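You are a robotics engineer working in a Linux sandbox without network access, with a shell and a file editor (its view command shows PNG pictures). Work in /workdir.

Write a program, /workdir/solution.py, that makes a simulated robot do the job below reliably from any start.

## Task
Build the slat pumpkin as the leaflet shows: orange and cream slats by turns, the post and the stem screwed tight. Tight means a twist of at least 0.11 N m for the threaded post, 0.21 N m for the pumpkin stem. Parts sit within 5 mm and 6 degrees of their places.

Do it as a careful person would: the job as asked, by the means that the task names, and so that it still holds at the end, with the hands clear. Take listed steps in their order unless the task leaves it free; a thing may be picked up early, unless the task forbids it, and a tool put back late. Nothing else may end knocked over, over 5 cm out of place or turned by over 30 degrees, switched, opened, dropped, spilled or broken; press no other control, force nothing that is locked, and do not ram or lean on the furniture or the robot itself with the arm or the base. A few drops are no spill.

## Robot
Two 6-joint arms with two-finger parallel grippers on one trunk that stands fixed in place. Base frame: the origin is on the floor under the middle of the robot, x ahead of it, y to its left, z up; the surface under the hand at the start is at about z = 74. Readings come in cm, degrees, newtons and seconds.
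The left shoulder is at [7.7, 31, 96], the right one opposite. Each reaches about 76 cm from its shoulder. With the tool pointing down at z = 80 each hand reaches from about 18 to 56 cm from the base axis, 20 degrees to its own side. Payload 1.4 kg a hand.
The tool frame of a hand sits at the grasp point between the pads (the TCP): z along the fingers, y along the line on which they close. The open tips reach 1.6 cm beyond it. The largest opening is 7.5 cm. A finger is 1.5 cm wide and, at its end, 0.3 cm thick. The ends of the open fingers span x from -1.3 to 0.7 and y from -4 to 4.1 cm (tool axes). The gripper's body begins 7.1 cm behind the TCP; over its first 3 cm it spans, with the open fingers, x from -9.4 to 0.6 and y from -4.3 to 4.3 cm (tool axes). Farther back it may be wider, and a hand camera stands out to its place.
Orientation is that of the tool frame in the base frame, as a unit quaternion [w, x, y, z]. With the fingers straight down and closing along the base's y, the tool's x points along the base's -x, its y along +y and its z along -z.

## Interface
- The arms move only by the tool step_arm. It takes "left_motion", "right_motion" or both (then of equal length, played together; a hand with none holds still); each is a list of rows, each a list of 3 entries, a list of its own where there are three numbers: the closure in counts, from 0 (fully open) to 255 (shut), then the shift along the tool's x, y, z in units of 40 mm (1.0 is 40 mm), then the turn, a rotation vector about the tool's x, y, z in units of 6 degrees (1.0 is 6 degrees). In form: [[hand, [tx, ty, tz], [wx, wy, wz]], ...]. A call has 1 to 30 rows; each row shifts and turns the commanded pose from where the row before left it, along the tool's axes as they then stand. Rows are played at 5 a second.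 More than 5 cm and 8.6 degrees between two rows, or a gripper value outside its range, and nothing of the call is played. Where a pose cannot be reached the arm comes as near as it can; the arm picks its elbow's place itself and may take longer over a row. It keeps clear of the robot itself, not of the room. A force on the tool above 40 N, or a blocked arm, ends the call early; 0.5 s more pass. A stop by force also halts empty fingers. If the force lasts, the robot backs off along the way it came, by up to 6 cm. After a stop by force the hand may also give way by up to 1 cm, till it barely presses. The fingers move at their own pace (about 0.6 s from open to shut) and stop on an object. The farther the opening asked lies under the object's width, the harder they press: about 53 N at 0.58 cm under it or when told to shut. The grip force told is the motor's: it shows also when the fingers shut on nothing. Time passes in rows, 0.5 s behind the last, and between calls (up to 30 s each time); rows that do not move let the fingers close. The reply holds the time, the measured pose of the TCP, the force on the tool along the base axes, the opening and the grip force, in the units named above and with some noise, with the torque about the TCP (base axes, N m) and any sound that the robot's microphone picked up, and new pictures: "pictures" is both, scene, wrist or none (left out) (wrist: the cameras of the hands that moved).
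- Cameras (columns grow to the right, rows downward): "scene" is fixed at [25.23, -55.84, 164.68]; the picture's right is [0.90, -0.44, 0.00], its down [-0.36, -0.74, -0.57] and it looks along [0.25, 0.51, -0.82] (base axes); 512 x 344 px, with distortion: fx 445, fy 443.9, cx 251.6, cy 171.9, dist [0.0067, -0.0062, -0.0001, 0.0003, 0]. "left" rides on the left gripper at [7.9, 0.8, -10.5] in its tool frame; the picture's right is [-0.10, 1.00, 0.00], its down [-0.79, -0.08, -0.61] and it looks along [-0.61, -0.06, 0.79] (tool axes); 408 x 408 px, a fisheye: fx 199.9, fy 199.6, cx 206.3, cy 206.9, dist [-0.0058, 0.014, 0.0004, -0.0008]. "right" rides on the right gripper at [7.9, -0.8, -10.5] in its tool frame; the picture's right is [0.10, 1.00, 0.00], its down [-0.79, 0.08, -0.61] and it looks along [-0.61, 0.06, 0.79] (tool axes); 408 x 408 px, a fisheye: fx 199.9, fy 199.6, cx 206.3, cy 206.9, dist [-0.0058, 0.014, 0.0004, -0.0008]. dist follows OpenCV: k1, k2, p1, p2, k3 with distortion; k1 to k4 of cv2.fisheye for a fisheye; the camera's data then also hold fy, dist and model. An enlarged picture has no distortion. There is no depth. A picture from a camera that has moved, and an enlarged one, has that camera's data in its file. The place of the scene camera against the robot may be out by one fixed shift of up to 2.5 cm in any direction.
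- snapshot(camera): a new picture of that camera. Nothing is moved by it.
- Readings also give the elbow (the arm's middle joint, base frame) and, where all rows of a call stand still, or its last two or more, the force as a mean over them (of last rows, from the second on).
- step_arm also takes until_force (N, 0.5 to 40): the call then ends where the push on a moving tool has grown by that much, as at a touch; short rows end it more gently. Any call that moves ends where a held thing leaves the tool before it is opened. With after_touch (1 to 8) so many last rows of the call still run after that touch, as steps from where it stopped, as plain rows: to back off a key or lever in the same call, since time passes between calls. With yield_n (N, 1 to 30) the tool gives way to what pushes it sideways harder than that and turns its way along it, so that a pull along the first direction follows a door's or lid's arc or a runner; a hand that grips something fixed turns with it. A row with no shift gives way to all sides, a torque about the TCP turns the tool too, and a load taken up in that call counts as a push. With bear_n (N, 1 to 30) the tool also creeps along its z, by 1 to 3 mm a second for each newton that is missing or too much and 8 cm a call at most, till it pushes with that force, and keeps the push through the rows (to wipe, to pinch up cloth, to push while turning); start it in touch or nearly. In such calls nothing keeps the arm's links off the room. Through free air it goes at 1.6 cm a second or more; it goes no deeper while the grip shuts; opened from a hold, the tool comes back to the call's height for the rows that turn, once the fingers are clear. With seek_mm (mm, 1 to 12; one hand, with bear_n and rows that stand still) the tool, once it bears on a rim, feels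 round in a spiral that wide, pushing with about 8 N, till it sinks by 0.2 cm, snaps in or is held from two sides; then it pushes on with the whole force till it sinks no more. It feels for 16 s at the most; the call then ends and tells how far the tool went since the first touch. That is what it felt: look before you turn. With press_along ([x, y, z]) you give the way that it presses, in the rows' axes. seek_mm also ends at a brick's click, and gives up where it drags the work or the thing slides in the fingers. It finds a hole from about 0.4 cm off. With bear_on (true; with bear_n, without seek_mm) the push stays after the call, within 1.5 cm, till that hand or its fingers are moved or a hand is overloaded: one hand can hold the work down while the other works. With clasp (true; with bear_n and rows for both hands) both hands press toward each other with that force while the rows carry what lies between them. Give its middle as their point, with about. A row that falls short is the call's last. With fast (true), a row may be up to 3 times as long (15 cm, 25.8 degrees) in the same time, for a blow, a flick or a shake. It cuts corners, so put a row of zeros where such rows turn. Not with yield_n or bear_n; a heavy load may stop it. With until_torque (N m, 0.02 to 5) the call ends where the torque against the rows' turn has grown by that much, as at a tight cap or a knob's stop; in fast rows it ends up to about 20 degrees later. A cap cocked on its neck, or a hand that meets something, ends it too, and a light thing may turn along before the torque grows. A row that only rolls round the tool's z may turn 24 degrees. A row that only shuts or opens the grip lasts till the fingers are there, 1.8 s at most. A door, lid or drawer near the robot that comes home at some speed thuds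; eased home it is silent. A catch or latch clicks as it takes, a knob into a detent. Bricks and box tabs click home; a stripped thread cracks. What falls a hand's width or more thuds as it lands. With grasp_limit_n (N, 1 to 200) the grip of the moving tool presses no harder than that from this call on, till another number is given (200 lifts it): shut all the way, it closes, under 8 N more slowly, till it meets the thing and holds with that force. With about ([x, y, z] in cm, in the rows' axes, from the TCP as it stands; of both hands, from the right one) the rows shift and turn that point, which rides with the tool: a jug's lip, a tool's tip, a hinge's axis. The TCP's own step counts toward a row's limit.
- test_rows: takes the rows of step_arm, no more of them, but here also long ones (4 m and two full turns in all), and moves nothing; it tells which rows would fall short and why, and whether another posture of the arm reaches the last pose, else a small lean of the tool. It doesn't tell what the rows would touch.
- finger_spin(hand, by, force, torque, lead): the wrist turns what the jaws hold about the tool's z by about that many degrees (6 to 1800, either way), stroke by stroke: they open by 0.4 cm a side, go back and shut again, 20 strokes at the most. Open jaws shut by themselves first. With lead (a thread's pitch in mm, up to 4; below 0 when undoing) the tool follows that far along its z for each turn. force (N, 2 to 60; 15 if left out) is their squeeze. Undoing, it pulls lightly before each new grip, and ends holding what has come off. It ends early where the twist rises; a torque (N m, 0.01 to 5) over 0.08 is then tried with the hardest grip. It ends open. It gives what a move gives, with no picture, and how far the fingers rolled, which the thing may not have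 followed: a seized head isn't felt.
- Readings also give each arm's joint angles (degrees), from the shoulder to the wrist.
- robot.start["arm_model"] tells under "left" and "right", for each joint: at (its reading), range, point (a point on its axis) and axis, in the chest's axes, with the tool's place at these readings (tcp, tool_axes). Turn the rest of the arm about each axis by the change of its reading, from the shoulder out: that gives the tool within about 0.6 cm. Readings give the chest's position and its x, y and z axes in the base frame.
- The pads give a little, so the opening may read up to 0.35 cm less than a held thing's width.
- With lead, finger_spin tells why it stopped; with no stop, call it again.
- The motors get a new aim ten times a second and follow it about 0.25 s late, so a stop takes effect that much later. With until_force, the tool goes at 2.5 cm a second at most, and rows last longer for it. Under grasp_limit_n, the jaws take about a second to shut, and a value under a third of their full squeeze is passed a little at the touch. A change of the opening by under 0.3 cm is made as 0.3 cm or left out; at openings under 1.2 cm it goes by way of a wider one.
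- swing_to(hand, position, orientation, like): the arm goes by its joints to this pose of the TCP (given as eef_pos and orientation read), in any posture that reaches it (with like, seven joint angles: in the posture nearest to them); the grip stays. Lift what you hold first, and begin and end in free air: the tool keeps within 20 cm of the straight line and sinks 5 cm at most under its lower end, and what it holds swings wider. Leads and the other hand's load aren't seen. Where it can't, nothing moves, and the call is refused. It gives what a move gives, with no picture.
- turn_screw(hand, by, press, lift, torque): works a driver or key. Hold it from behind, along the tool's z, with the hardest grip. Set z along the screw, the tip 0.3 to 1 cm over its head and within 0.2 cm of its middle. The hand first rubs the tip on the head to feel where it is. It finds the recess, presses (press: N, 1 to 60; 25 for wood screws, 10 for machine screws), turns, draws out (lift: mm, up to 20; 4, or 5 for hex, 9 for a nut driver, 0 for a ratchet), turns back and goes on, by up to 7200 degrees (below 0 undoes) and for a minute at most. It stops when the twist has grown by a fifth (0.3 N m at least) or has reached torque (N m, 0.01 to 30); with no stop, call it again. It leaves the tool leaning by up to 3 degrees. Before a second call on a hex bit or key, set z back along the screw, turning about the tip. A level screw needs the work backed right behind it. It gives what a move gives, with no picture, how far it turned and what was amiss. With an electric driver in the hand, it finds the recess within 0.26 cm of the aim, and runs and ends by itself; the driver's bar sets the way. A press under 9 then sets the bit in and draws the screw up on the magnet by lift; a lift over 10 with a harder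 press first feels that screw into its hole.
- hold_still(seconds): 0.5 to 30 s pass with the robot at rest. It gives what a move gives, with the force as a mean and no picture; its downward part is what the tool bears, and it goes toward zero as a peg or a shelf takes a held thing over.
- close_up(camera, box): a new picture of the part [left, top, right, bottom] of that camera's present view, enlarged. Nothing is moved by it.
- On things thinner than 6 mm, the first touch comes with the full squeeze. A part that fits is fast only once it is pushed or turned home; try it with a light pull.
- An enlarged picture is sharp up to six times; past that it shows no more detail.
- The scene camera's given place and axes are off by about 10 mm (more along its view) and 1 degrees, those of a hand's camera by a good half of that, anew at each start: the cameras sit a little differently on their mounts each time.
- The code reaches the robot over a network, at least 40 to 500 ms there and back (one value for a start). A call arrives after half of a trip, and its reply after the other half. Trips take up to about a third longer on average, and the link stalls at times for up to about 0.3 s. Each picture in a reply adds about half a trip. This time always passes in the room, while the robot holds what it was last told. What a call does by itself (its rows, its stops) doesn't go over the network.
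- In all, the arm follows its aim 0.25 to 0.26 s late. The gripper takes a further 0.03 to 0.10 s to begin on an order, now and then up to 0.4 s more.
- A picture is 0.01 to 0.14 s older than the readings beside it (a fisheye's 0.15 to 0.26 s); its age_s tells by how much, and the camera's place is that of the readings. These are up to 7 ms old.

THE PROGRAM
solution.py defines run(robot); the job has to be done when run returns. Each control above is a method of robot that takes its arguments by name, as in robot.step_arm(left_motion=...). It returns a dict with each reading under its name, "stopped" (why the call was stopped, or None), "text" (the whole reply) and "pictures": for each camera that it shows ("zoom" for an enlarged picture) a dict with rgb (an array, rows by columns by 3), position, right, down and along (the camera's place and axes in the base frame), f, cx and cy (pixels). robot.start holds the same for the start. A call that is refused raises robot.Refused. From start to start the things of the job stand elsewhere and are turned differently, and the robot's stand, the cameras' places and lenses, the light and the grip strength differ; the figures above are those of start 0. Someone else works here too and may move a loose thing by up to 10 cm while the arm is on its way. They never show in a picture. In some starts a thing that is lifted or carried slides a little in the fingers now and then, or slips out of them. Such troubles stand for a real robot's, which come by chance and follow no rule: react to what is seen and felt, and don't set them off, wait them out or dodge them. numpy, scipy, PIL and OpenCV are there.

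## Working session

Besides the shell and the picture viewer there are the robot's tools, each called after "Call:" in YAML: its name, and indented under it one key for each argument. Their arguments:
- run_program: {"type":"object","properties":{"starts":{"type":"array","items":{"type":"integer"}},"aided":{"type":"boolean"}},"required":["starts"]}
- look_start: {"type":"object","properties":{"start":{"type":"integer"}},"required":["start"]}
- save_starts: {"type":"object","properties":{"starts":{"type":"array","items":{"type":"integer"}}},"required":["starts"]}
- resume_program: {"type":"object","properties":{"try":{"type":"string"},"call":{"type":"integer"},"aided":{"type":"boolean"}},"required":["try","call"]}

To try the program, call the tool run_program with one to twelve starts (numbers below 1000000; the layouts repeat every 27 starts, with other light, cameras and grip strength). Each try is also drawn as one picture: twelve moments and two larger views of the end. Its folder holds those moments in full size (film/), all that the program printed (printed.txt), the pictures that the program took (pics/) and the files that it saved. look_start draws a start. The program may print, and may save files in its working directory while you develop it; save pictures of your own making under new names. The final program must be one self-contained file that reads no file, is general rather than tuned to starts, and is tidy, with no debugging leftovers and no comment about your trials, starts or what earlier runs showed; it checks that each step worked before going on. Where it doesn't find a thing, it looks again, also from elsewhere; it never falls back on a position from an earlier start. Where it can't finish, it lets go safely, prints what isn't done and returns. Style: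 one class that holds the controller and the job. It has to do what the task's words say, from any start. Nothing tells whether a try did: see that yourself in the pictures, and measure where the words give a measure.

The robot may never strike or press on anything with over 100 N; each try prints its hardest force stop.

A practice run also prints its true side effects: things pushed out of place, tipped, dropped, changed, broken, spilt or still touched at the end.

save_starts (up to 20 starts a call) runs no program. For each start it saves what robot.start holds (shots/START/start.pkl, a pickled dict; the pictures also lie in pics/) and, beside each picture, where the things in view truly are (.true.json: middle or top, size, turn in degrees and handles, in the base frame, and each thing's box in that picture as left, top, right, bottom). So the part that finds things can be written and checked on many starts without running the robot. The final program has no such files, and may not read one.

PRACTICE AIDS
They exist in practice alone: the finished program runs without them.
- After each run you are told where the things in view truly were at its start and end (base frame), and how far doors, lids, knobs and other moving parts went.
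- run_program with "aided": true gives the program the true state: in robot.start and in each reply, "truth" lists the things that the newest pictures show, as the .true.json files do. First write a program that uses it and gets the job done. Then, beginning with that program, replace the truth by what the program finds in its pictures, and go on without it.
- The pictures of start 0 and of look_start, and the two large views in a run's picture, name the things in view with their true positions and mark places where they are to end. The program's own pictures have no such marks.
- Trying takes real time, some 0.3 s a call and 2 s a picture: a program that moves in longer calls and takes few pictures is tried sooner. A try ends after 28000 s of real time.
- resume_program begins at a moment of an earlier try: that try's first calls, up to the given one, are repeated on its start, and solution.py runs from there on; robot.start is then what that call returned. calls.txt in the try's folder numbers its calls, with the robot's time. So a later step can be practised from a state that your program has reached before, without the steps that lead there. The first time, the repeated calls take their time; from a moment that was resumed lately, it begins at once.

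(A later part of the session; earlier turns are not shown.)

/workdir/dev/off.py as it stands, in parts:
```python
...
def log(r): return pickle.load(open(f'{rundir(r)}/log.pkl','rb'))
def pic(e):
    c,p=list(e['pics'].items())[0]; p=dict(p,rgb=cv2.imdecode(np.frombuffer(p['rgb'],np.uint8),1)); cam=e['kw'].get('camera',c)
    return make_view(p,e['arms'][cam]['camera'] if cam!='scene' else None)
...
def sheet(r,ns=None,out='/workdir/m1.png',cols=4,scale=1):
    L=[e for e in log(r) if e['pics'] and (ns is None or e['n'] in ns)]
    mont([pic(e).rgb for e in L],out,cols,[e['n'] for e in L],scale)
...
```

```bash
cd /workdir/dev; cat e_slats.py f_job.py z_dev.py e23.py mk.sh off.py o.sh
```

```text
    # ---- Steps 3 and 4: the slats ----

    def survey_rack(self, arm):
        """Finds the five slats in the rack on this hand's side."""
        for y, height in ((24, 101), (17, 99), (31, 103)):
            middle = np.array([48.0, y * arm.side, RACK_TOP])
            self.travel(arm, self.within_reach(arm, self.viewing_pose(arm, middle + [2, 0, 5], 0, 25, height)))
            view = self.close_up(arm, [middle + [x, y, z] for x in (-6, 10) for y in (-17, 17) for z in (0, 13)], 0)
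            poses = poses_about(upright(middle), 9, 20.5, step=RACK_PITCH / 16)
            scores = outline_scores(view, SLAT_EDGES, poses, 0.13).reshape(-1, 161)
            rows = sum(scores[:, 16 * k:16 * k + 97] for k in range(5)) / 5
            row, column = np.unravel_index(rows.argmax(), rows.shape)
            found = poses.reshape(-1, 161, 4, 4)[row, column:column + 65:16]
            if rows.max() > 0.35 and scores[row, column:column + 65:16].min() > 0.2:
                return [SimpleNamespace(arm=arm, pose=pose, redness=slat_redness(view, pose)) for pose in found]
        raise RuntimeError(f'the {arm.name} rack of slats was not found')

    def survey_racks(self):
        """Finds all ten slats; the five redder ones are the orange ones."""
        self.racked = self.survey_rack(self.right) + self.survey_rack(self.left)
        for rank, slat in enumerate(sorted(self.racked, key=lambda slat: slat.redness)):
            slat.colour = 'cream' if rank < 5 else 'orange'

    def slot_pose(self, slot, disc=None):
        """The pose of a slat that sits in this slot."""
        return (self.disc if disc is None else disc) @ upright([0, 0, 0], 36 * slot)

    def pick_slat(self, slat):
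        """Lifts a slat out of its rack. Gives its pose in the tool's frame, or None if the fingers are empty."""
        arm, planned = slat.arm, inverse(tool_pose(SLAT_GRIP, 0, SLAT_PITCH))
        arm.closure = closure_for(2.8)
        self.travel(arm, shifted(slat.pose @ inverse(planned), [-2, 0, 8]))
        view = self.close_up(arm, carry(slat.pose, SLAT_EDGES[:, 0]), 20)
        poses = poses_about(slat.pose, 1.6, 1.6)
        guess = poses[outline_scores(view, SLAT_EDGES, poses, 0.1).argmax()]
        pose, share, _ = fit_outline(view, SLAT_EDGES, guess, [0.5, 0.5, 0.15, 0.5, 0.3, 2], pivot=(5, 0, 0))
        if share < 0.4:
            return None
        grip = pose @ inverse(planned)
        self.glide(arm, shifted(grip, 5.5 * UP), rest=0)
        self.land(arm, shifted(grip, 2.5 * UP), grip, pace=0.7)
        self.set_fingers(arm, 0)
        held = inverse(self.hand(arm)) @ pose
        held = frame(held[:3, 3] * [1, 0, 1], turn(gap(planned, held)[3:] * [0, 1, 0]) @ planned[:3, :3])
        lifted = shifted(self.hand(arm), 3 * UP)
        self.glide(arm, lifted, pace=0.7, rest=0)
        if not self.holds(arm):
            self.set_fingers(arm, 2.8)
            return None
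        self.load = moved_edges(held, SLAT_EDGES)
        self.glide(arm, shifted(lifted, [-9, 0, CLEAR + 11.5 - lifted[2, 3]]), pace=2.5, rest=0)
        return held

    def sight_held_slat(self, arm, held):
        """Measures, by the foot of its inner edge against the table, how the slat has turned in the fingers."""
        hand = self.hand(arm)
        view = self.close_up(arm, carry(hand @ held, [[x, y, 0] for x in (-1.5, 3.8) for y in (-2, 2)]), 6)
        leans = np.arange(-11, 11.1, 0.4)
        poses = [hand @ held @ frame(SLAT_GRIP, turn([0, lean, 0])) @ frame(-SLAT_GRIP) for lean in leans]
        guess = poses[(outline_scores(view, SLAT_FOOT_EDGES, poses, 0.06) - 0.005 * np.abs(leans)).argmax()]
        pose, share, _ = fit_outline(view, SLAT_FOOT_EDGES, guess, [0.1, 0.15, 0.02, 0.6, 0.8, 0.2],
                                     (0.2, 0.12, 0.08), pivot=SLAT_GRIP)
        return inverse(hand) @ pose if share > 0.4 else held

    @staticmethod
    def slat_over(seat, held, out, aside, up, lean=10.0, tilt=0.0):
        """The tool's pose that has the tab's outer end so far from where it enters the slot."""
        corner = frame([TAB_CORNER[0] + out, aside, up], turn([tilt, lean, 0]))
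        return seat @ corner @ frame(-TAB_CORNER) @ inverse(held)

    def insert_slat(self, arm, seat, held, side):
        """Sets the tab's lowest corner down beside the slot, slides it in and presses the slat home."""
        tip = carry(held, TAB_CORNER)

        def at(out, aside, up, lean=10.0, tilt=6.0):
            return self.slat_over(seat, held, out, side * aside, up, lean, -side * tilt)

        def tip_now():
            return (carry(inverse(seat) @ self.hand(arm), tip) - [TAB_CORNER[0], 0, 0]) * [1, side, 1]

        def lead(out, aside, down):
            return self.push_lead(arm, tip, seat[:3, :3] @ [out, side * aside, -down])

        wanted = np.array([-0.17, -0.2, 0.0])
        aimed = wanted.copy()
        self.land(arm, at(*wanted[:2], 1.5), at(*wanted[:2], 0.45))
        aimed += (wanted + 0.45 * UP - tip_now()) * [0.8, 0.8, 0]
        for _ in range(4):
            self.peck(arm, at(*aimed), 1.2, 0.4)
            landed = tip_now()
            if (np.abs(landed - wanted) < [0.15, 0.15, 0.25]).all() or landed[2] < -0.3 and abs(landed[1]) < 0.15:
                break
            aimed += 0.9 * (wanted - landed) * [1, 1, 0] + max(0, landed[2] - 0.1) * UP
            wanted[2] = aimed[2]
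        resting = arm.aim.copy()
        for force in np.arange(1.2, 4.1, 0.55):
            self.ease(arm, resting + lead(0.3 * force, force, 0.5), 2)
            slid, sunk = tip_now()[1] - 0.16 * force, landed[2] - tip_now()[2]
            if slid > (1.8 if sunk > 0.35 else 1.2):
                return False
            if slid > max(-0.05, landed[1] + 0.1) or sunk > 0.2:
                break
        out, level = tip_now()[0], max(landed[2], wanted[2] - 0.15)
        self.ease(arm, resting + lead(1.8, 0.8, 2.0), 3)
        self.glide(arm, at(out, slid, level - 0.2, 9, 0), start=at(out, slid, level), lead=lead(1.3, 0.4, 2))
        self.glide(arm, at(0, slid, level - 0.5, 3, 0), at(0, slid, level - 1.3, 0, 0), pace=0.25,
                   start=at(out, slid, level - 0.2, 9, 0), lead=lead(0.7, 0, 2.5))
        self.ease(arm, arm.aim + lead(-0.7, 0, 1.5), 2)
        return tip_now()[2] < level - 0.85

    def set_slat(self, arm, held, slot):
        """Carries the held slat to its slot and seats it there."""
        def beside(up):
            return self.slat_over(self.slot_pose(slot), held, 3.0, 0, up)

        def sight(points, doubt):
            view = self.close_up(arm, points, 3)
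            cover(view, carry(self.hand(arm) @ held, SLAT_EDGES[:, 0]))
            return self.sight_work(view, doubt)

        side = 1 if wrap(heading(self.slot_pose(slot)[:3, 0]) - self.facing(arm, self.disc[:3, 3])) > 0 else -1
        for attempt in range(8):
            self.travel(arm, self.within_reach(arm, beside(CLEAR - DISC_TOP)))
            if not self.holds(arm):
                raise RuntimeError('a slat slipped out')
            held = self.sight_held_slat(arm, held)
            sight(circle(self.disc[:3, 3], DISC_RADIUS + 2), 2.0)
            self.glide(arm, beside(1.5), pace=2.0, rest=2)
            seen = sight(carry(self.slot_pose(slot), [[x, y, 0] for x in (0, 9) for y in (-5, 5)]), 1.6)
            if self.insert_slat(arm, self.slot_pose(slot, seen), held, side if attempt % 3 < 2 else -side):
                self.release(arm, 1.9)
                self.lift(arm, 4.5)
                return
            self.ease(arm, arm.motors, 2)
            self.lift(arm, DISC_TOP + 1.4 - carry(self.hand(arm) @ held, TAB_CORNER)[2], pace=0.6)
        raise RuntimeError('a slat did not go into its slot')

    def check_slat(self, arm, slot):
        """Looks down on the slat just set. Gives whether it stands in its slot."""
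        pose = self.slot_pose(slot) @ tool_pose([8.5, 0, 25], 0, 10)
        self.travel(arm, self.within_reach(arm, pose))
        view = self.close_up(arm, np.vstack([circle(self.disc[:3, 3] + z * UP, 10) for z in (0, 12)]), 2)
        return True

    def fit_slats(self, colour):
        """Sets the five slats of this colour into every other slot."""
        slots = [slot for slot in LEFT_FIRST if slot % 2 == (colour == 'orange') and slot not in self.filled]
        slats = sorted((slat for slat in self.racked if slat.colour == colour),
                       key=lambda slat: (slat.arm is self.right, abs(slat.pose[1, 3])))
        jobs = sorted(zip(slots, slats), key=lambda job: job[1].arm is not self.busy)
        for slot, slat in jobs:
            for _ in range(3):
                held = self.pick_slat(slat)
                if held is not None:
                    break
            else:
                raise RuntimeError(f'one of the {colour} slats could not be picked up')
            self.racked = [other for other in self.racked if other is not slat]
            self.set_slat(slat.arm, held, slot)
            self.filled[slot] = colour
            self.check_slat(slat.arm, slot)

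    # ---- The whole job ----

    def let_go(self):
        """Sets down whatever is held, beside the pumpkin, and parks the hand."""
        arm = self.busy
        if arm is None:
            return
        if self.load is not None and self.holds(arm):
            self.lift(arm, 3)
            pitch = np.degrees(np.arccos(-self.hand(arm)[2, 2]))
            spot = tool_pose([34, 24 * arm.side, TABLE], 0, pitch)
            self.travel(arm, shifted(spot, (self.hang(spot) + 2) * UP))
            self.lift(arm, -2.3, pace=0.4)
        self.release(arm, min(7.5, self.width(arm) + 1.5))
        self.lift(arm, 5)
        self.park(arm)

    def steps(self):
        return [('the disc', self.place_disc), ('the post', self.fit_post),
                ('the orange slats', lambda: self.fit_slats('orange')),
                ('the cream slats', lambda: self.fit_slats('cream')),
                ('the leaf cap', self.fit_cap), ('the stem', self.fit_stem)]

    def build(self):
        steps = self.steps()
        try:
            while steps:
                steps[0][1]()
                steps.pop(0)
            print('The pumpkin is built.')
        except (RuntimeError, self.robot.Refused) as trouble:
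            print(f'Stopped: {trouble}. Not done: {", ".join(name for name, _ in steps)}.')
        self.let_go()


import sys, pickle, os, traceback, time
np.set_printoptions(precision=2, suppress=True, linewidth=170)
class Dev(PumpkinBuilder):
    def __init__(self, robot, state=None):
        self.log=[]; self.truth={}; self.out=open('out.txt','w',buffering=1); self.ncall=0
        if state:
            if isinstance(state,tuple): self.__dict__.update(pickle.loads(pickle.load(open(f'/workdir/runs/{state[0]}/states.pkl','rb'))[state[1]]))
            else: self.__dict__.update(pickle.load(open(state,'rb')))
            self.robot=robot
            if 'left_eef_pos' in robot.start: self.reading=robot.start
        else: super().__init__(robot)
        for k,v in dict(load=None,cap_set=False,busy=None,post_set=False,racked=[],filled={},watch=None).items(): self.__dict__.setdefault(k,v)
        for a in (self.left,self.right): a.lens.rgb=np.zeros((408,408,0))
        self.states={}
        self.note_truth(robot.start)
    def say(self,*a): print('[%d %.0f]'%(self.ncall,self.reading['time']),*a,file=self.out)
    def note_truth(self,r):
        if r.get('truth'):
            self.things=r['truth']
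            for t in r['truth']: self.truth[t['name']]=t
    def call(self, control, **kw):
        r=super().call(control,**kw); self.ncall+=1; self.note_truth(r)
        e={k:v for k,v in r.items() if k!='pictures'}
        pics={c:dict(p,rgb=cv2.imencode('.png',p['rgb'])[1].tobytes()) for c,p in (r.get('pictures') or {}).items()}
        self.log.append(dict(n=self.ncall,control=control,kw=kw,reply=e,pics=pics,disc=self.disc,
            arms={a.name:dict(motors=a.motors.copy(),aim=a.aim.copy(),way=a.way.copy(),hand=self.hand(a),camera=self.camera(a),mount=a.mount) for a in (self.left,self.right)}))
        for l in r['text'].split('\n'):
            k=l.split(':')[0]
            if not (k=='time' or k.startswith(('left_','right_','chest')) or 'joints allow' in l or 'cx and cy of its own' in l or l.startswith('truth') or not l.strip()): self.say('   >',l[:300])
        if control!='step_arm': self.keep()
        return r
    def play(self,*a,**k):
        r=super().play(*a,**k); self.keep()
        if self.watch:
            arm=a[0]; seat,held,pt,ref=self.watch; S=inverse(seat)@self.hand(arm)@held; tip=carry(held,pt)
            A=np.array([self.push_lead(arm,tip,seat[:3,k]) for k in range(3)]).T
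            F=np.linalg.lstsq(A/FRICTION[:,None],(arm.aim-arm.motors)/FRICTION,rcond=None)[0]
            self.say('   .',carry(S,pt)-ref,turn_vector(S).round(1),'F',F.round(1))
        return r
    def insert_slat(self,arm,seat,held,side):
        self.watch=(seat,held,TAB_CORNER,[4.85,0,0]); r=super().insert_slat(arm,seat,held,side); self.watch=None
        self.say('INSERT',side,r); return r
    def sight_held_slat(self,arm,held):
        h=super().sight_held_slat(arm,held); D=inverse(held)@h; self.say('held',h is not held,'tab',carry(D,TAB_CORNER)-TAB_CORNER,turn_vector(D)); self.log[-1]['fit2']=(SLAT_FOOT_EDGES,self.hand(arm)@h); return h
    def sight_slots(self,view,*a):
        p=super().sight_slots(view,*a); self.log[-1]['fit']=('slots',p); self.log[-1]['hidden']=np.packbits(view.hidden)
        self.say('disc',None if p is None else (p[:3,3],turn_vector(p))); return p
    def sight_held(self,view,arm,part,held):
        h=super().sight_held(view,arm,part,held); D=inverse(held)@h; self.say('held',part.name,h is not held,D[:3,3],turn_vector(D)); self.log[-1]['fit2']=(part.edges,self.hand(arm)@h); return h
    def sight_top(self,view,*a):
        p=super().sight_top(view,*a); self.log[-1]['fit']=(moved_edges(CAP_SEAT,CAP_EDGES) if self.cap_set else np.vstack([SHOULDER_EDGES,STUD_EDGES]),p); self.log[-1]['hidden']=np.packbits(view.hidden)
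        self.say('top',None if p is None else (carry(p,[0,0,STUD_TIP]),turn_vector(p))); return p
    def sight_part(self,arm,part,pose,doubt):
        p=super().sight_part(arm,part,pose,doubt); self.log[-1]['fit']=(part.shown,p); self.say('part',part.name,None if p is None else (p[:3,3],turn_vector(p))); return p
    def twist(self,arm,place,span,press):
        t=super().twist(arm,place,span,press); self.say('twist',round(span),press,np.array(t),'lag',round((abs(arm.aim[5]-arm.motors[5])-0.45)*0.175,2),self.disc[:2,3],'z',self.hand(arm)[2,3].round(2),'F',self.reading[arm.name+'_force'],'M',self.reading[arm.name+'_moment'],self.width(arm)); return t
    def set_on_stud(self,arm,part,held,yaw):
        self.pk=(part,held); h=super().set_on_stud(arm,part,held,yaw); self.pk=None; self.say('ONSTUD',part.name); return h
    def peck(self,arm,pose,rise,sink):
        super().peck(arm,pose,rise,sink)
        if getattr(self,'pk',None): self.say('peck',carry(self.hand(arm),self.pk[1][:3,3]),'aimed',carry(pose,self.pk[1][:3,3]))
    def sight_mating(self,arm,part,held):
        h,seat=super().sight_mating(arm,part,held); P=self.hand(arm)@h
        if getattr(self,'pk',None): self.pk=(part,h)
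        tr=''
        t=[v for k,v in self.truth.items() if part.name in k]; q=self.truth.get('slotted disc')
        if t and q: tr=('T',np.array(t[0]['centre'][:2])-q['centre'][:2],t[0]['tilt'],t[0]['foot_top_z'][0])
        self.say('mate miss',P[:3,3]-seat,'mid',(carry(P,[0,0,part.edges[:,0,2].max()/2])-seat)[:2],'lean',np.degrees(P[:2,2]),*tr); return h,seat
    def grip_part(self,part,pose,arm,yaw,pitch):
        h=super().grip_part(part,pose,arm,yaw,pitch); self.say('GRIP',part.name,arm.name,round(yaw),pitch,self.width(arm),None if h is None else carry(h,[0,0,part.grip])); return h
    def drag_disc(self,arm):
        r=super().drag_disc(arm); self.say('DRAG',r,self.disc[:3,3]); return r
    def sight_disc(self,arm,doubt):
        p=super().sight_disc(arm,doubt); self.log[-1]['fit']=('slots',p); self.say('sd',arm.name,None if p is None else p[:3,3]); return p
    def pick_slat(self,slat):
        h=super().pick_slat(slat); self.say('PICKED',slat.arm.name,slat.colour,round(slat.redness,2),slat.pose[:3,3],self.width(slat.arm),None if h is None else carry(h,SLAT_GRIP)); return h
    def set_slat(self,arm,held,slot):
        self.say('SLOT',slot,arm.name); self.held=held; self.keep(); super().set_slat(arm,held,slot)
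    def light(self):
        d={k:v for k,v in self.__dict__.items() if k not in('robot','log','out','states')}
        d['reading']={k:v for k,v in self.reading.items() if k!='pictures'}
        return pickle.dumps(d)
    def keep(self): self.states[self.ncall]=self.light()
    def show(self,arm,tag=''):
        H=self.hand(arm); r=self.reading; n=arm.name
        self.say(tag,n,'p',H[:3,3],'q-aim',arm.motors-arm.aim,'F',r[n+'_force'],'M',r[n+'_moment'],'w',r[n+'_width'],r[n+'_finger_force'])
    def tell(self,*names,cam='scene'):
        self.call('snapshot',camera=cam)
        for t in self.things:
            if any(n in t['name'] for n in names): self.say('   T',t['name'],t['centre'],t['yaw'],t['tilt'],t['foot_top_z'],{k:v for k,v in t.items() if k not in('name','centre','yaw','tilt','foot_top_z','size','box')})
    def checkpoint(self,tag):
        self.keep(); open(f'state_{tag}.pkl','wb').write(self.light()); self.say('CHECKPOINT',tag,'call',self.ncall)
    def finish(self): pickle.dump(self.log,open('log.pkl','wb')); pickle.dump(self.states,open('states.pkl','wb'))
def devrun(robot,f,state=None):
    d=Dev(robot,state)
    try: f(d)
    except Exception: d.say(traceback.format_exc()); print('EXC',traceback.format_exc()[-300:])
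    finally: d.finish()
def job(d,first=0):
    for name,step in d.steps()[first:]:
        d.say('STEP',name); d.keep(); step()
        if d.robot.start.get('truth'): d.tell('disc','post')
    d.let_go(); print('done')
def run(robot): devrun(robot,job)
#!/bin/bash
cd /workdir/dev; cat [a-y]_*.py z_dev.py "$@" > ../solution.py; cat [a-y]_*.py > sol.py; python3 -m py_compile ../solution.py
import sys,glob,pickle
from sol import *
from PIL import Image
np.set_printoptions(precision=2, suppress=True, linewidth=170)
def rundir(r): return (glob.glob(f'/workdir/runs/{r}') or glob.glob(f'/workdir/runs/{r}*'))[0]
def state(r,tag):
    b=PumpkinBuilder.__new__(PumpkinBuilder); b.__dict__.update(pickle.load(open(f'{rundir(r)}/state_{tag}.pkl','rb'))); return b
def log(r): return pickle.load(open(f'{rundir(r)}/log.pkl','rb'))
def pic(e):
    c,p=list(e['pics'].items())[0]; p=dict(p,rgb=cv2.imdecode(np.frombuffer(p['rgb'],np.uint8),1)); cam=e['kw'].get('camera',c)
    return make_view(p,e['arms'][cam]['camera'] if cam!='scene' else None)
def mont(ims,out='/workdir/m1.png',cols=4,labels=None,scale=1):
    sys.path.insert(0,'/workdir'); from mont import mont as m
    m([np.clip(i,0,255).astype(np.uint8) for i in ims],out,cols,scale,[str(l) for l in labels] if labels is not None else None)
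def sheet(r,ns=None,out='/workdir/m1.png',cols=4,scale=1):
    L=[e for e in log(r) if e['pics'] and (ns is None or e['n'] in ns)]
    mont([pic(e).rgb for e in L],out,cols,[e['n'] for e in L],scale)
def draw(im,view,pts,col=(0,255,0),k=1):
    for u in project(view,pts): cv2.circle(im,(int(round((u[0]+.5)*k-.5)),int(round((u[1]+.5)*k-.5))),0 if k==1 else 1,col,-1)
    return im
def overlay(view,edges,pose,col=(0,255,0),im=None):
    im=np.clip(view.rgb,0,255).astype(np.uint8).copy() if im is None else im
    o=edges[on_outline(edges,carry(inverse(pose),view.pose[:3,3]))]; px=project(view,carry(pose,o[:,0])); px=px[in_sight(view,px)]
    for u in px: cv2.circle(im,(int(round(u[0])),int(round(u[1]))),1,col,-1)
    return im
def fits(r,ns=None,cols=5,scale=0.7,gain=1.0,out='/workdir/m1.png'):
    ims=[];lab=[]
    for e in log(r):
        if not e['pics'] or e['control']!='close_up' or (ns is not None and e['n'] not in ns): continue
        v=pic(e); im=np.clip(v.rgb*gain,0,255).astype(np.uint8)
        if 'hidden' in e:
            v.hidden=np.unpackbits(e['hidden'])[:v.hidden.size].reshape(v.hidden.shape)
            cv2.drawContours(im,cv2.findContours(v.hidden,cv2.RETR_LIST,cv2.CHAIN_APPROX_NONE)[0],-1,(0,120,255),1)
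        if 'fit' in e and e['fit'][1] is not None:
            k,p=e['fit']; E={'slat':SLAT_EDGES,'slots':np.vstack([slot_edges(range(10)),DISC_EDGES])}[k] if isinstance(k,str) else k
            overlay(v,E,p,im=im)
        if 'fit2' in e: v.hidden[:]=0; overlay(v,*e['fit2'],col=(0,255,255),im=im)
        ims.append(im); lab.append(e['n'])
    mont(ims,out,cols,lab,scale)
def at(r,n):
    b=PumpkinBuilder.__new__(PumpkinBuilder); b.__dict__.update(pickle.loads(pickle.load(open(rundir(r)+'/states.pkl','rb'))[n])); return b
#!/bin/bash
cat /workdir/runs/$1*/out.txt | grep -v 'taken\|True$' | sed 's/\] \[/][/g; s/  */ /g; s/\[ /[/g; s/ \]/]/g; s/array//g; s/np.float64//g' | cut -c1-${2:-200}
```

```bash
cd /workdir/dev; cat t49.py t50.py t51.py t52.py t53.py t54.py t55.py t47.py; ls /workdir/runs | tail -20; ls /tmp/*.pkl
```

```text
# true pose of the held slat in the tool frame, by call
from off import *
import sys
planned=inverse(tool_pose(SLAT_GRIP,0,SLAT_PITCH)); C=np.array([5.22,0,5.75])
for r in sys.argv[1:]:
    L={e['n']:e for e in log(r)}; lines=open(rundir(r)+'/out.txt').read().split('\n')
    for l in lines:
        if '] SLOT' not in l: continue
        n0=int(l.split()[0][1:]); name=l.split()[4]; out=[]
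        held=at(r,n0).held
        for n in range(n0-1,n0+9):
            if n not in L: break
            e=L[n]; R=e['reply']
            if 'time' not in R or e['control']!='step_arm': continue
            H=e['arms'][name]['hand']; P=H@held
            ts=[t for t in R.get('truth') or [] if 'slat' in t['name']]
            if not ts: continue
            t=min(ts,key=lambda t:length(np.array(t['centre'])-carry(P,C))); d=carry(inverse(P),t['centre'])-C
            if length(d)>3: continue
            out.append('%d[%.1f %.1f t%d/%.0f]'%(n-n0,d[0],d[2],t['tilt'],np.degrees(np.arccos(P[2,2]))))
        print(r[4:],n0,l.split()[3],' '.join(out[:6]))
# the look before picking a slat: fit against the truth
from off import *
import sys
def picks(runs):
    for r in runs:
        L={e['n']:e for e in log(r)}
        for l in open(rundir(r)+'/out.txt'):
            if '] PICKED' not in l: continue
            n0=int(l.split()[0][1:]); n=max(k for k in L if k<n0 and L[k]['control']=='close_up'); b=at(r,n); arm=b.busy; e=L[n]
            hand=e['arms'][arm.name]['hand']; v=pic(e); half=b.width(arm)/2
            for side in (1,-1): cover(v,carry(hand,[[x,side*(half+y),z] for x,y,z in FINGER_HULL]))
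            slat=min(b.racked,key=lambda s:abs(s.pose[1,3]-hand[1,3]))
            ts=[t for k in range(n-3,n+2) for t in L[k]['reply'].get('truth') or [] if 'slat' in t['name']]
            t=min(ts,key=lambda t:length(np.array(t['centre'])-carry(slat.pose,[5.22,0,5.7])))
            yield r,n,v,slat,np.array(t['centre'])-[5.22,0,5.75],hand
def old(v,slat):
    poses = poses_about(slat.pose, 1.6, 1.6)
    guess = poses[outline_scores(v, SLAT_EDGES, poses, 0.1).argmax()]
    return guess,fit_outline(v, SLAT_EDGES, guess, [0.5, 0.5, 0.15, 0.5, 0.3, 2], pivot=(5, 0, 0))
if __name__=='__main__':
    D=list(picks(sys.argv[1:])); pickle.dump(D,open('/tmp/picks.pkl','wb')); ims=[];lab=[];row={}
    for r,n,v,slat,T,hand in D:
        g,(p,share,_)=old(v,slat); d=p[:3,3]-T
        row.setdefault(r,[]).append('%s%.1f/%.1f/%.1f'%(slat.colour[0],slat.pose[0,3]-T[0],g[0,3]-T[0],d[0]))
        if abs(d[0])>0.45: ims.append(overlay(v,SLAT_EDGES,p)); lab.append(f'{r} {n} {d[0]:.1f}')
    for r in row: print(r,' '.join(row[r]))
    mont(ims,cols=4,labels=lab,scale=0.8)
# held post/stem/cap: offline replay against the truth
from off import *
import sys,os
def load(runs):
    D=[]
    for r in runs:
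        L={e['n']:e for e in log(r)}; chain=None
        for l in open(rundir(r)+'/out.txt'):
            if '] GRIP' in l: chain=None
            if '] held post' in l or '] held stem' in l or '] held cap' in l:
                n=int(l.split()[0][1:]); name=l.split()[3]; e=L[n]; b=at(r,n); arm=b.busy; hand=e['arms'][arm.name]['hand']; part={'post':POST,'stem':STEM,'cap':CAP}[name]
                v=pic(e); half=b.width(arm)/2
                for side in (1,-1): cover(v,carry(hand,[[x,side*(half+y),z] for x,y,z in FINGER_HULL]))
                cover(v, carry(hand, [[x, y, -6.5] for x in (-9, 1) for y in (-5, 5)]))
                if chain is None:
                    E=part.edges[:,0]
                    if len(E)!=len(b.load): E=POST_EDGES[:,0]
                    A=np.c_[E,np.ones(len(E))]; M=np.linalg.lstsq(A,b.load[:,0],rcond=None)[0].T
                    chain=dict(r=r,name=name,held=frame(M[:,3],M[:,:3]),looks=[]); D.append(chain)
                T={t['name']:t for k in (n-1,n) for t in L[k]['reply'].get('truth') or []}; t=[t for k,t in T.items() if name in k]; q=T.get('slotted disc')
                if not t or not q or e['fit'][1] is None: continue
                v.rgb=v.rgb.astype(np.uint8)
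                chain['looks'].append(dict(n=n,v=v,hand=hand,work=e['fit'][1],true=np.r_[np.array(t[0]['centre'][:2])-q['centre'][:2],t[0]['foot_top_z'][0]-76.4],tilt=t[0]['tilt']))
    return D
if __name__=='__main__':
    D=load(sys.argv[1:]); pickle.dump(D,open('/tmp/held.pkl','wb')); print([(c['r'],c['name'],len(c['looks'])) for c in D])
from off import *
import sys
D=pickle.load(open('/tmp/held.pkl','rb'))
rim=rod([(POST_RADIUS,POST_LENGTH-1),(POST_RADIUS,POST_LENGTH)]); rim=creases(rim[(rim[:,0,2]>POST_LENGTH-0.01)&(rim[:,0,0]<-0.3)])
def sight(view,hand,part,E,held,even,prior,spread):
    pivot=carry(held,[0,0,part.grip]); marks=np.arange(-0.9,0.91,0.15)
    slides=np.array([(x,z,lean) for x in marks for z in marks for lean in np.arange(-9,9.1,1.5)])
    poses=np.array([hand@shifted(turned(held,[0,lean,0],pivot),[x,0,z]) for x,z,lean in slides])
    guess=poses[(outline_scores(view,E,poses,0.1,even)-np.abs(slides)@prior).argmax()]
    pose,share,_=fit_outline(view,E,guess,spread,(0.25,0.15,0.1,0.08),pivot=(0,0,part.grip))
    return inverse(hand)@pose if share>0.4 else held
def test(name,E,*a,verbose=False):
    part={'post':POST,'stem':STEM,'cap':CAP}[name]; errs=[]
    for c in D:
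        if c['name']!=name: continue
        held=c['held']; row=[]
        for k in c['looks'][:7]:
            v=SimpleNamespace(**vars(k['v'])); v.rgb=v.rgb.astype(np.float32)
            held=sight(v,k['hand'],part,E,held,*a); P=k['hand']@held; W=k['work']
            h={'post':7.65,'stem':2.4,'cap':1.1}[name]; zw={'post':0,'stem':14,'cap':13}[name]
            m=carry(P,[0,0,h])-carry(W,[0,0,zw]); z=P[2,3]-carry(W,[0,0,zw])[2]+zw
            d=np.r_[m[:2],z]-k['true']; f=outward(heading(k['hand'][:3,2]-k['hand'][:3,0]))
            row.append([d@f,d@np.cross(UP,f),d[2]])
        errs+=row
        if verbose and row: print('   ',c['r'],np.mean(row,0),np.std(row,0))
    errs=np.array(errs); print(name,a,'mean',errs.mean(0),'sd',errs.std(0),'max',np.abs(errs).max(0))
if __name__=='__main__':
    S=[0.3,0.3,0.3,1,1,4]
    test('post',POST_EDGES,False,[0.02,0.02,0.009],S)
    test('post',POST_EDGES,True,[0.02,0.02,0.009],S)
    test('post',np.vstack([POST_EDGES,rim]),True,[0.02,0.02,0.009],S)
    test('post',np.vstack([POST_EDGES,rim]),True,[0.06,0.06,0.015],S,verbose=True)
    test('stem',STEM_EDGES,False,[0.02,0.02,0.009],S)
    test('stem',STEM_EDGES,True,[0.06,0.06,0.015],S,verbose=True)
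from t52 import *
import re
def sight2(view,hand,part,E,held,even,prior,spread):
    pivot=carry(held,[0,0,part.grip]); marks=np.arange(-0.9,0.91,0.15)
    slides=np.array([(x,z,lean) for x in marks for z in marks for lean in np.arange(-9,9.1,1.5)])
    poses=np.array([hand@shifted(turned(held,[0,lean,0],pivot),[x,0,z]) for x,z,lean in slides])
    guess=poses[(outline_scores(view,E,poses,0.1,even)-np.abs(slides)@prior).argmax()]
    fits=[fit_outline(view,E,guess@upright([0,0,0],yaw),spread,(0.25,0.15,0.1,0.08),pivot=(0,0,part.grip)) for yaw in (0,-11.25,11.25,22.5)]
    sc=outline_scores(view,E,[f[0] for f in fits],0.05,even); pose,share,_=fits[sc.argmax()]
    Y.append('%d(%.2f)'%(wrap(heading(pose[:3,0])-heading(hand[:3,2]-hand[:3,0]),45),sc.max()-sc.min()))
    return inverse(hand)@pose if share>0.4 else held
import t52; t52.sight=sight2; Y=[]
test('stem',STEM_EDGES,True,[0.06,0.06,0.015],[0.3,0.3,0.3,1,1,4],verbose=True); print(Y)
seqs=[]
for r in sorted(glob.glob('/workdir/runs/0[23][0189]_*')):
    try: lines=open(r+'/out.txt').read().split('\n')
    except: continue
    cur=[]
    for l in lines:
        if 'GRIP stem' in l: print(r[-11:],l.split()[7],end=' ')
        if '] peck' in l:
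            v=[float(x) for x in re.findall(r'-?\d+\.\d*',l.split('peck')[1])]; cur.append(np.array(v[:2])-v[3:5])
        if 'ONSTUD' in l or 'Traceback' in l: seqs.append(cur[:-1]); cur=[]
for g in (0,0.3,0.5,0.65,0.8,1):
  for g0 in (0.6,0.8,1):
    E=[]
    for s in seqs:
        b=np.zeros(2)
        for k,e in enumerate(s):
            if k: E.append(length(e-b))
            b=b+(g0 if k==0 else g)*(e-b)
    print(g,g0,len(E),np.percentile(E,[30,50,80]).round(2),end='; ')
  print()
from off import *
D=pickle.load(open('/tmp/picks.pkl','rb'))
def run(name,f):
    E=np.array([f(v,slat)[:3,3]-T for r,n,v,slat,T,hand in D]); R=np.array([d[0] for d in D]); side=np.array([d[3].arm.side for d in D])
    W=E.copy()
    for r in set(R):
        for s in (1,-1): k=(R==r)&(side==s); W[k]-=np.median(E[k],0)
    print(name,'mean',E.mean(0),'sd',E.std(0),'max',np.abs(E).max(0),'within rack sd',W.std(0),np.abs(W).max(0))
def make(rx,even,pen,sx):
    def f(v,slat):
        poses=poses_about(slat.pose,rx,1.6,step=0.1 if rx<1 else 0.2)
        guess=poses[(outline_scores(v,SLAT_EDGES,poses,0.1,even)-pen*np.abs(poses[:,0,3]-slat.pose[0,3])).argmax()]
        return fit_outline(v,SLAT_EDGES,guess,[sx,0.5,0.15,0.5,0.3,2],pivot=(5,0,0))[0]
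    return f
for a in ((1.6,False,0,0.5),(1.6,True,0,0.5),(1.6,True,0.1,0.2),(0.6,True,0.1,0.2),(0,False,0,0.2),(0,False,0,0.1)): run(a,make(*a))
from off import *
import sys
pres=[];absent=[]
for r in sys.argv[1:]:
    L={e['n']:e for e in log(r)}
    for l in open(rundir(r)+'/out.txt'):
        if '] INSERT' in l and 'True' in l:
            n0=int(l.split()[0][1:]); ns=[k for k in L if k>n0 and L[k]['control']=='close_up']
            if not ns: continue
            n=ns[0]; b=at(r,n); arm=b.busy; v=pic(L[n]); hand=L[n]['arms'][arm.name]['hand']
            for side in (1,-1): cover(v,carry(hand,[[x,side*(b.width(arm)/2+y),z] for x,y,z in FINGER_HULL]))
            h=v.hidden.copy(); slot=list(b.filled)[-1]; d0=b.disc.copy()
            p=(b.sight_top if len(b.filled)==10 else b.sight_slots)(v,3.0)
            v.hidden=h
            if p is None: print(r,n,'LOST',len(b.filled)); continue
            sc=[outline_scores(v,SLAT_EDGES,poses_about(b.slot_pose(s,p),0.4,0.4),0.13).max() for s in range(10)]
            pres.append(sc[slot]); absent+=[sc[s] for s in range(10) if s not in b.filled]
            if sc[slot]<0.55: print(r,n,len(b.filled),np.round(sc,2),slot,p[:3,3]-d0[:3,3])
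print(len(pres),np.percentile(pres,[0,10,50]),np.percentile(absent,[50,90,99,100]))
from off import *
import sys
b=at(sys.argv[1],230); held=inverse(tool_pose(SLAT_GRIP,0,SLAT_PITCH))
jobs=[(b.left,-144,'a'),(b.left,-72,'b'),(b.left,0,'c'),(b.right,144,'A'),(b.right,72,'B'),(b.right,0,'C')]
for dyaw in (-14,14):
    print('yaw',dyaw)
    for x in range(34,23,-2):
        row=''
        for y in range(8,-9,-2):
            bad=''
            for arm,h,c in jobs:
                seat=upright([x,y,DISC_TOP],h+dyaw); side=1 if wrap(h+dyaw-b.facing(arm,seat[:3,3]))>0 else -1
                P=[b.slat_over(seat,held,0,0,1.5,10,-6*side),b.slat_over(seat,held,0,0,-1.3,0,0),b.slat_over(seat,held,0,0,0,9,0)]
                if any(b.motors_for(arm,p,2.0) is None for p in P): bad+=c
            for arm in (b.left,b.right):
                if any(b.motors_for(arm,tool_pose([x,y,94.3],b.facing(arm,np.array([x,y,0]))+s,0),2.0) is None for s in (-90,0,90)): bad+='*'
            row+='%7s'%(bad or '.')
        print('%3d'%x,row)
026_start3
027_start3
028_start0
028_start1
028_start13
028_start21
029_start0
029_start1
029_start13
029_start21
030_start2
030_start5
030_start8
031_start1
031_start12
031_start16
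031_start19
031_start3
031_start6
032_start16
/tmp/held.pkl
/tmp/picks.pkl
```

View /workdir/start0/pics/000_scene.png

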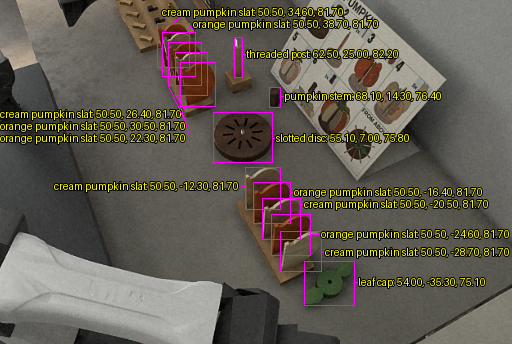

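```bash
cd /workdir/dev; python3 t47.py 031_start6; python3 t47.py 031_start1; ./o.sh 031_start1 170 | grep -v '^\[[0-9 ]*\] \.' | head -150
```

```text
yaw -14
 34     aB*    aB*     a*     **      *      *      *    bc*    bc*
 32     aB*     a*      *      .      *      *      *     b*    bc*
 30     aB*      *      .      .      .      *      *      *    bc*
 28       *      .      .      .      .      .      *      *      *
 26       *      .      .      .      .      .      *      *      *
 24       .      .      .      .      .      .      .      *      *
yaw 14
 34     BC*      *      *     **      *      *     b*     b*    bc*
 32       *      *      *      .      *      *     b*     b*     b*
 30       *      *      .      .      .      *      *     b*     b*
 28       *      .      .      .      .      .      *      *     b*
 26       *      .      .      .      .      .      *      *     b*
 24       .      .      .      .      .      .      .      *      *
yaw -14
 34     aB*     B*      *      *      .      *      *      *    bc*
 32      B*     B*      *      .      .      .      *      *     b*
 30      B*      *      *      .      .      .      .      *      *
 28      B*      *      .      .      .      .      .      *      *
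 26       *      .      .      .      .      .      .      .      *
 24       *      .      .      .      .      .      .      .      *
yaw 14
 34     BC*      *      *      *      .      *      *     b*     b*
 32      B*      *      *      .      .      .      *     b*     b*
 30       *      *      *      .      .      .      .      *     b*
 28       *      *      .      .      .      .      .      *     b*
 26       *      .      .      .      .      .      .      .      *
 24       *      .      .      .      .      .      .      .      *
[0 0] STEP the disc
[14 23] sd right [58.29 -0.07 76.81]
[17 27] sd right [57.33 0.24 76.49]
[26 46] DRAG True [32.17 0.2 76.4]
[30 51] sd right [32.33 0.04 76.25]
[32 55] sd right [32.2 0.28 76.46]
[34 58] sd right [32.23 0.31 76.5]
[36 62] sd right [32.34 0.43 76.47]
[38 67] sd right [32.21 0.35 76.51]
[40 70] sd right [32.2 0.34 76.5]
[42 73] sd right [32.26 0.49 76.5]
[47 85] sd left [32.37 0.01 76.59]
[49 89] sd left [32.37 0.12 76.38]
[51 92] sd left [32.59 0.09 76.66]
[53 95] sd left [32.78 -0.11 76.63]
[55 100] sd left [32.39 -0.01 76.71]
[57 104] sd left [32.27 -0.04 76.61]
[59 107] sd left [32.27 -0.22 76.64]
[60 107] T slotted disc [32.8, 0.1, 75.8] 15.0 0 [74.0, 77.6] {}
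[60 107] T threaded post [62.5, 20.0, 82.2] -90.0 0 [74.6, 89.9] {}
[60 107] STEP the post
[70 125] part post (([62.12, 20.86, 74.28]), ([0.69, -0.12, -5.08]))
[73 130] part post (([62.28, 20.63, 74.7]), ([0.55, -0.24, -2.1]))
[78 138] GRIP post left -9 30 1.76 [0.04 0. 0.1]
[83 149] held post True [-0.14 0.03 -0.55][0.1 -1.94 -0.62]
[83 149] disc (([32.85, 0.09, 76.44]), ([0.06, -0.02, 15.26]))
[83 149] mate miss [-0.38 0.1 0.52] mid [-0.58 -0.02] lean [-1.5 -0.87] T [-0.3 0.1] 1 78.1
[85 153] peck [32.77 -0.02 77.57] aimed [32.85 0.09 77.64]
[86 153] held post True [-0.03 0.04 0.02][0.19 2.23 0.31]
[86 153] disc (([32.86, 0.1 , 76.38]), ([0.07, 0.01, 15.31]))
[86 153] mate miss [-0.13 -0.09 0.] mid [0.13 -0.1] lean [1.97 -0.05] T [0.2 0.] 2 77.6
[88 158] peck [32.85 0.32 77.6] aimed [32.93 0.19 77.58]
[89 158] held post True [-0.03 0.03 -0.01][0.11 -1.83 -0.42]
[89 158] disc (([32.93, 0.18, 76.39]), ([0.06, 0.01, 15.43]))
[89 158] mate miss [-0.12 0.17 -0.] mid [-0.37 0.14] lean [-1.87 -0.25] T [-0.1 0.2] 1 77.6
[91 162] peck [32.76 0.02 77.07] aimed [33.01 0.09 77.59]
[92 162] held post True [0.21 0. 0.04][-0. 0.7 0.25]
[92 162] disc (([32.99, 0.05, 76.54]), ([0.07, 0.86, 15.87]))
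[92 162] mate miss [-0.04 -0.01 -0.63] mid [0.06 0.] lean [0.77 0.07] T [0.2 0.] 1 77.1
[92 162] ONSTUD post
[99 177] disc (([33.35, -0.42, 76.47]), ([-0.36, -0.03, 10.68]))
[109 200] twist 180 0.6 [0.06 0.05 -0.01] lag -0.05 [32.92 -0.38] z 89.07 F [3.3, -2.4, 2.8] M [0.02, 0.38, -0.01] 1.76
[113 203] disc (([33.19, -0.53, 76.45]), ([-0.23, 0.3 , 9.67]))
[123 227] twist 180 0.6 [0.06 0.05 0.06] lag -0.07 [32.77 -0.65] z 89.17 F [3.9, -3.4, 3.6] M [0.14, 0.33, 0.06] 1.76
[127 231] disc (([33.03, -0.78, 76.44]), ([-0.17, 0.22, 7.07]))
[137 254] twist 180 0.6 [0.05 0.05 0.04] lag -0.04 [32.66 -0.52] z 89.27 F [3.1, -3.4, 2.2] M [-0.04, 0.31, 0.04] 1.76
[141 258] disc (([32.78, -0.51, 76.46]), ([-0.29, 0.36, 6.14]))
[151 282] twist 180 0.6 [0.06 0.05 0.04] lag -0.01 [32.55 -0.42] z 89.1 F [3.3, -3.3, 2.5] M [0.04, 0.3, 0.04] 1.76
[155 285] disc (([32.77, -0.45, 76.47]), ([-0.27, 0.31, 7.15]))
[165 309] twist 180 0.6 [0.03 0.02 0.02] lag 0.08 [32.53 -0.42] z 89.04 F [3.2, -2.5, 1.7] M [0.04, 0.31, 0.02] 1.78
[169 312] disc (([32.64, -0.72, 76.44]), ([-0.23, 0.37, 5.91]))
[179 336] twist 180 0.6 [0.03 0.06 0.04] lag -0.06 [32.54 -0.25] z 89.01 F [3.5, -2.7, 2.3] M [0.02, 0.29, 0.04] 1.76
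[183 340] disc (([32.69, -0.48, 76.45]), ([-0.31, 0.36, 7.16]))
[193 363] twist 180 0.6 [0.04 0.05 -0.01] lag -0.03 [32.41 -0.26] z 89.04 F [6.2, -4.9, 7.6] M [0.24, 0.48, -0.01] 1.76
[197 366] disc (([32.58, -0.54, 76.47]), ([-0.29, 0.34, 6.7]))
[207 390] twist 180 0.6 [0.06 0.17 0.17] lag 0.12 [32.24 -0.03] z 89.11 F [2.6, -3.7, 3.0] M [0.07, 0.15, 0.17] 1.76
[211 393] disc (([32.01, -0.05, 76.46]), ([-0.35, 0.3 , 0.28]))
[221 418] twist 180 1.6 [0.26 0.23 0.23] lag 0.29 [31.77 0.19] z 89.05 F [1.4, -2.9, 6.6] M [0.25, 0.23, 0.23] 1.76
[225 421] disc (([31.84, 0.14, 76.46]), ([-0.27, 0.3 , 17.64]))
[227 423] T slotted disc [31.7, 0.4, 75.8] 90.0 0 [74.0, 77.6] {}
[227 423] T threaded post [31.7, 0.4, 84.1] 1.0 0 [76.4, 91.7] {}
[227 423] STEP the orange slats
[238 443] PICKED left orange 1.26 [44.92 17.85 76.] 0.5 [-0.05 0. -0.03]
[238 443] SLOT 5 left
[240 449] held True tab [-0.04 0.01 -0.][-0.1 0.13 -0.01]
[241 449] disc (([31.85, 0.18, 76.45]), ([-0.1 , 0.14, 17.53]))
[243 453] disc (([31.89, -0.19, 76.54]), ([-0.4 , 0.24, 17.69]))
[276 506] PICKED left orange 1.34 [44.92 26.05 76.] 0.5 [-0.04 0. 0.05]
[276 506] SLOT 7 left
[278 510] held True tab [0.02 0. -0.][-0.16 -0.15 -0.01]
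[279 510] disc (([31.59, 0.86, 76.44]), ([-0.04, 0.03, 16.27]))
[281 514] disc (([31.46, 0.63, 76.52]), ([-0.29, 0.1 , 16.07]))
[311 560] PICKED left orange 1.18 [44.92 34.25 76.] 0.5 [-0.03 0. 0.01]
[311 560] SLOT 1 left
[313 564] held True tab [0.11 0. -0.01][-0.15 -0.58 -0.01]
[314 564] disc (([30.99, 1.14, 76.18]), ([0.21, 0.14, 14.36]))
[316 567] disc (([30.99, 0.68, 76.21]), ([0.24, 0.13, 14.24]))
[348 618] PICKED right orange 1.39 [45.44 -21.95 76.] 0.5 [-0.14 0. -0.12]
[348 618] SLOT 9 right
[350 620] held True tab [-0.06 -0. 0.][-0.03 0.23 -0.]
[351 620] disc (([30.96, 0.55, 76.36]), ([-0.03, 0.04, 16.04]))
[353 624] disc (([30.91, 0.76, 76.37]), ([-0.12, -0.04, 16.07]))
[382 666] PICKED right orange 1.29 [45.44 -30.15 76.] 0.5 [-0.06 0. -0.12]
[382 666] SLOT 3 right
[384 672] held True tab [0.04 0.02 -0.01][0.09 -0.24 -0.]
[385 672] disc (([30.86, 0.73, 76.49]), ([0.05, 0.09, 15.59]))
[387 675] disc (([30.81, 0.82, 76.54]), ([0.18, 0.05, 15.73]))
[411 709] T slotted disc [30.0, 0.7, 75.8] 90.0 0 [74.0, 77.6] {}
[411 709] T threaded post [30.0, 0.7, 84.1] 1.0 0 [76.4, 91.7] {}
[411 709] STEP the cream slats
[421 727] PICKED right cream 0.3 [45.44 -17.85 76.] 0.5 [-0.23 0. -0.21]
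[421 727] SLOT 8 right
[423 730] held True tab [0.01 0.01 -0.][0. -0.15 -0.]
[424 730] disc (([30.15, 0.21, 76.32]), ([-0.15, 0.04, 17.45]))
[426 734] disc (([30.2 , 0.46, 76.34]), ([-0.06, -0.02, 17.57]))
[454 776] PICKED right cream 0.31 [45.44 -26.05 76.] 0.5 [0.03 0. 0.02]
[454 776] SLOT 2 right
[456 780] held True tab [-0.06 0.02 0.01][0.06 0.3 -0.]
[457 780] disc (([30.07, 0.56, 76.53]), ([0.04, 0.04, 17.37]))
[459 784] disc (([29.98, 0.62, 76.57]), ([0.1 , 0.03, 17.44]))
[490 832] PICKED right cream 0.28 [45.44 -34.25 76.] 0.5 [-0.05 0. 0.03]
[490 832] SLOT 4 right
[492 838] held True tab [-0.06 0.01 0.01][-0.04 0.29 -0.]
[493 838] disc (([29.7 , 0.67, 76.53]), ([0.04, 0.15, 18.77]))
[495 842] disc (([29.68, 0.88, 76.52]), ([0.12, 0.08, 18.8]))
[526 893] PICKED left cream 0.3 [44.92 21.95 76.] 0.5 [-0.08 0. -0.06]
[526 893] SLOT 6 left
[528 898] held True tab [-0.08 0.01 0.][-0.02 0.32 -0.]
[529 898] disc (([29.6 , 0.22, 76.54]), ([-0.06, 0. , 20.65]))
[531 902] disc (([29.49, -0.02, 76.54]), ([-0.06, 0.05, 20.62]))
[561 948] PICKED left cream 0.22 [44.92 30.15 76.] 0.5 [0.04 0. 0.03]
[561 948] SLOT 0 left
[563 951] held True tab [0. 0.01 -0.][-0.15 -0.1 -0.01]
[564 951] disc (([29.43, 0.98, 76.29]), ([0.02, -0.01, 20.33]))
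[566 954] disc (([29.33, 0.59, 76.33]), ([-0.01, -0.01, 19.54]))
[589 986] T slotted disc [29.4, 0.5, 75.8] 92.0 0 [74.0, 77.6] {}
[589 986] T threaded post [29.4, 0.5, 84.1] 3.0 0 [76.4, 91.7] {}
[589 986] STEP the leaf cap
[593 993] part cap (([63.9 , -14.69, 73.51]), ([0.41, 0.45, 170.87]))
[596 1002] part cap (([63.88, -14.47, 73.8]), ([-0.16, 0.19, 170.59]))
[601 1010] GRIP cap right -5 30 5.06 [0.61 0. 0.04]
[607 1020] held cap True [0.04 -0.03 0.06][0.13 0.21 1.9]
[607 1020] top (([29.53, 0.36, 91.84]), ([0.16, 0.28, 19.55]))
[607 1020] mate miss [0.04 0.21 2.48] mid [0.03 0.21] lean [-0.05 -0.27] T [0. 0.2] 0 93.2
[609 1024] peck [29.52 0.36 89.95] aimed [29.52 0.36 90.84]
[610 1024] held cap True [0. -0.01 -0.][-0.17 -0.03 0.03]
[610 1024] top (([29.5 , 0.46, 91.81]), ([0.09, 0.29, 19.72]))
[610 1024] mate miss [0.01 -0.1 -0.86] mid [0.02 -0.1] lean [0.55 0.05] T [0. -0.1] 0 89.9
[610 1024] ONSTUD cap
[617 1035] top (([29.57, 0.37, 91.66]), ([0.15, -0.25, -124.02]))
[618 1035] T slotted disc [29.4, 0.5, 75.8] 92.0 0 [74.0, 77.6] {}
[618 1035] T threaded post [29.4, 0.5, 84.1] 3.0 0 [76.4, 91.7] {}
[618 1035] STEP the stem
[622 1042] part stem (([69.17, 3.63, 73.7]), ([0.25, -0.34, 16.38]))
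[625 1048] part stem (([69.32, 3.3 , 73.64]), ([0.26, -0.25, 17.18]))
[630 1056] GRIP stem left -23 50 2.64 [0.54 -0. 0.22]
[635 1065] held stem True [-0.09 -0.15 0.09][-0.23 0.01 -0.58]
[635 1065] top (([29.7 , 0.45, 91.85]), ([0.02, 0. , -122.96]))
[635 1065] mate miss [-0.24 -0.31 0.89] mid [-0.24 -0.32] lean [-0.09 -0.29] T [-0.1 -0.3] 2 92.5
[637 1069] peck [29.82 0.34 91.88] aimed [29.7 0.45 91.85]
[638 1069] held stem True [0.13 0.02 0.01][0.04 0.17 -0.36]
[638 1069] top (([29.68, 0.42, 91.82]), ([0.02, -0.04, -123.08]))
[638 1069] mate miss [0.27 -0.06 0.06] mid [0.24 -0.06] lean [-0.59 0.03] T [0.2 0.] 2 91.6
[640 1074] peck [29.67 0.41 91.81] aimed [29.58 0.52 91.82]
[641 1074] held stem True [-0.11 0.03 -0.][-0.14 0.12 -0.06]
[641 1074] top (([29.63, 0.42, 91.84]), ([0.08, 0.01, -123.24]))
[641 1074] mate miss [-0.07 0.01 -0.03] mid [-0.09 0.02] lean [-0.58 0.3] T [-0.1 0.] 2 91.6
[643 1078] peck [29.64 0.39 91.87] aimed [29.53 0.53 91.84]
[644 1078] held stem True [0.03 -0. 0.02][-0.07 0.16 -0.3]
[644 1078] top (([29.74, 0.47, 91.85]), ([-0. , 0. , -123.27]))
```

```bash
cd /workdir/dev; cat e24.py e25.py; ./o.sh 032 200; python3 -c "
from off import *
L=[e for e in log('032') if e['pics']]
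print([(e['n'],e['kw'].get('box'),pic(e).rgb.shape) for e in L])
sheet('032',cols=3)"
```

```text
def job(d):
    d.place_disc(); d.say('STEP post'); d.keep(); d.fit_post(); d.tell('disc','post'); d.let_go()
def run(robot): devrun(robot,job)
def job(d):
    arm=d.busy; held=d.held
    for k in range(2):
        hand=d.hand(arm)
        d.close_up(arm, carry(hand @ held, SLAT_EDGES[:,0]), 10)
        d.close_up(arm, carry(hand @ held, [[x,y,z] for x,z in ((1.12,11.5),(5.5,13.6)) for y in (-1,1)]), 6)
        d.close_up(arm, carry(hand @ held, [[x, y, 0] for x in (-1.5, 3.8) for y in (-2, 2)]), 6)
        d.call('snapshot',camera=arm.name)
        if k==0: d.travel(arm, d.within_reach(arm, d.slat_over(d.slot_pose(9), held, 3.0, 0, CLEAR-DISC_TOP)))
def run(robot): devrun(robot,job,('031_start16',443))
[(444, [185, 61, 227, 256], (408, 408, 3)), (445, [176, 179, 240, 271], (408, 408, 3)), (446, [181, 33, 250, 106], (408, 408, 3)), (447, None, (408, 408, 3)), (449, [185, 61, 227, 256], (408, 408, 3)), (450, [176, 179, 240, 271], (408, 408, 3)), (451, [181, 33, 250, 106], (408, 408, 3)), (452, None, (408, 408, 3))]
```

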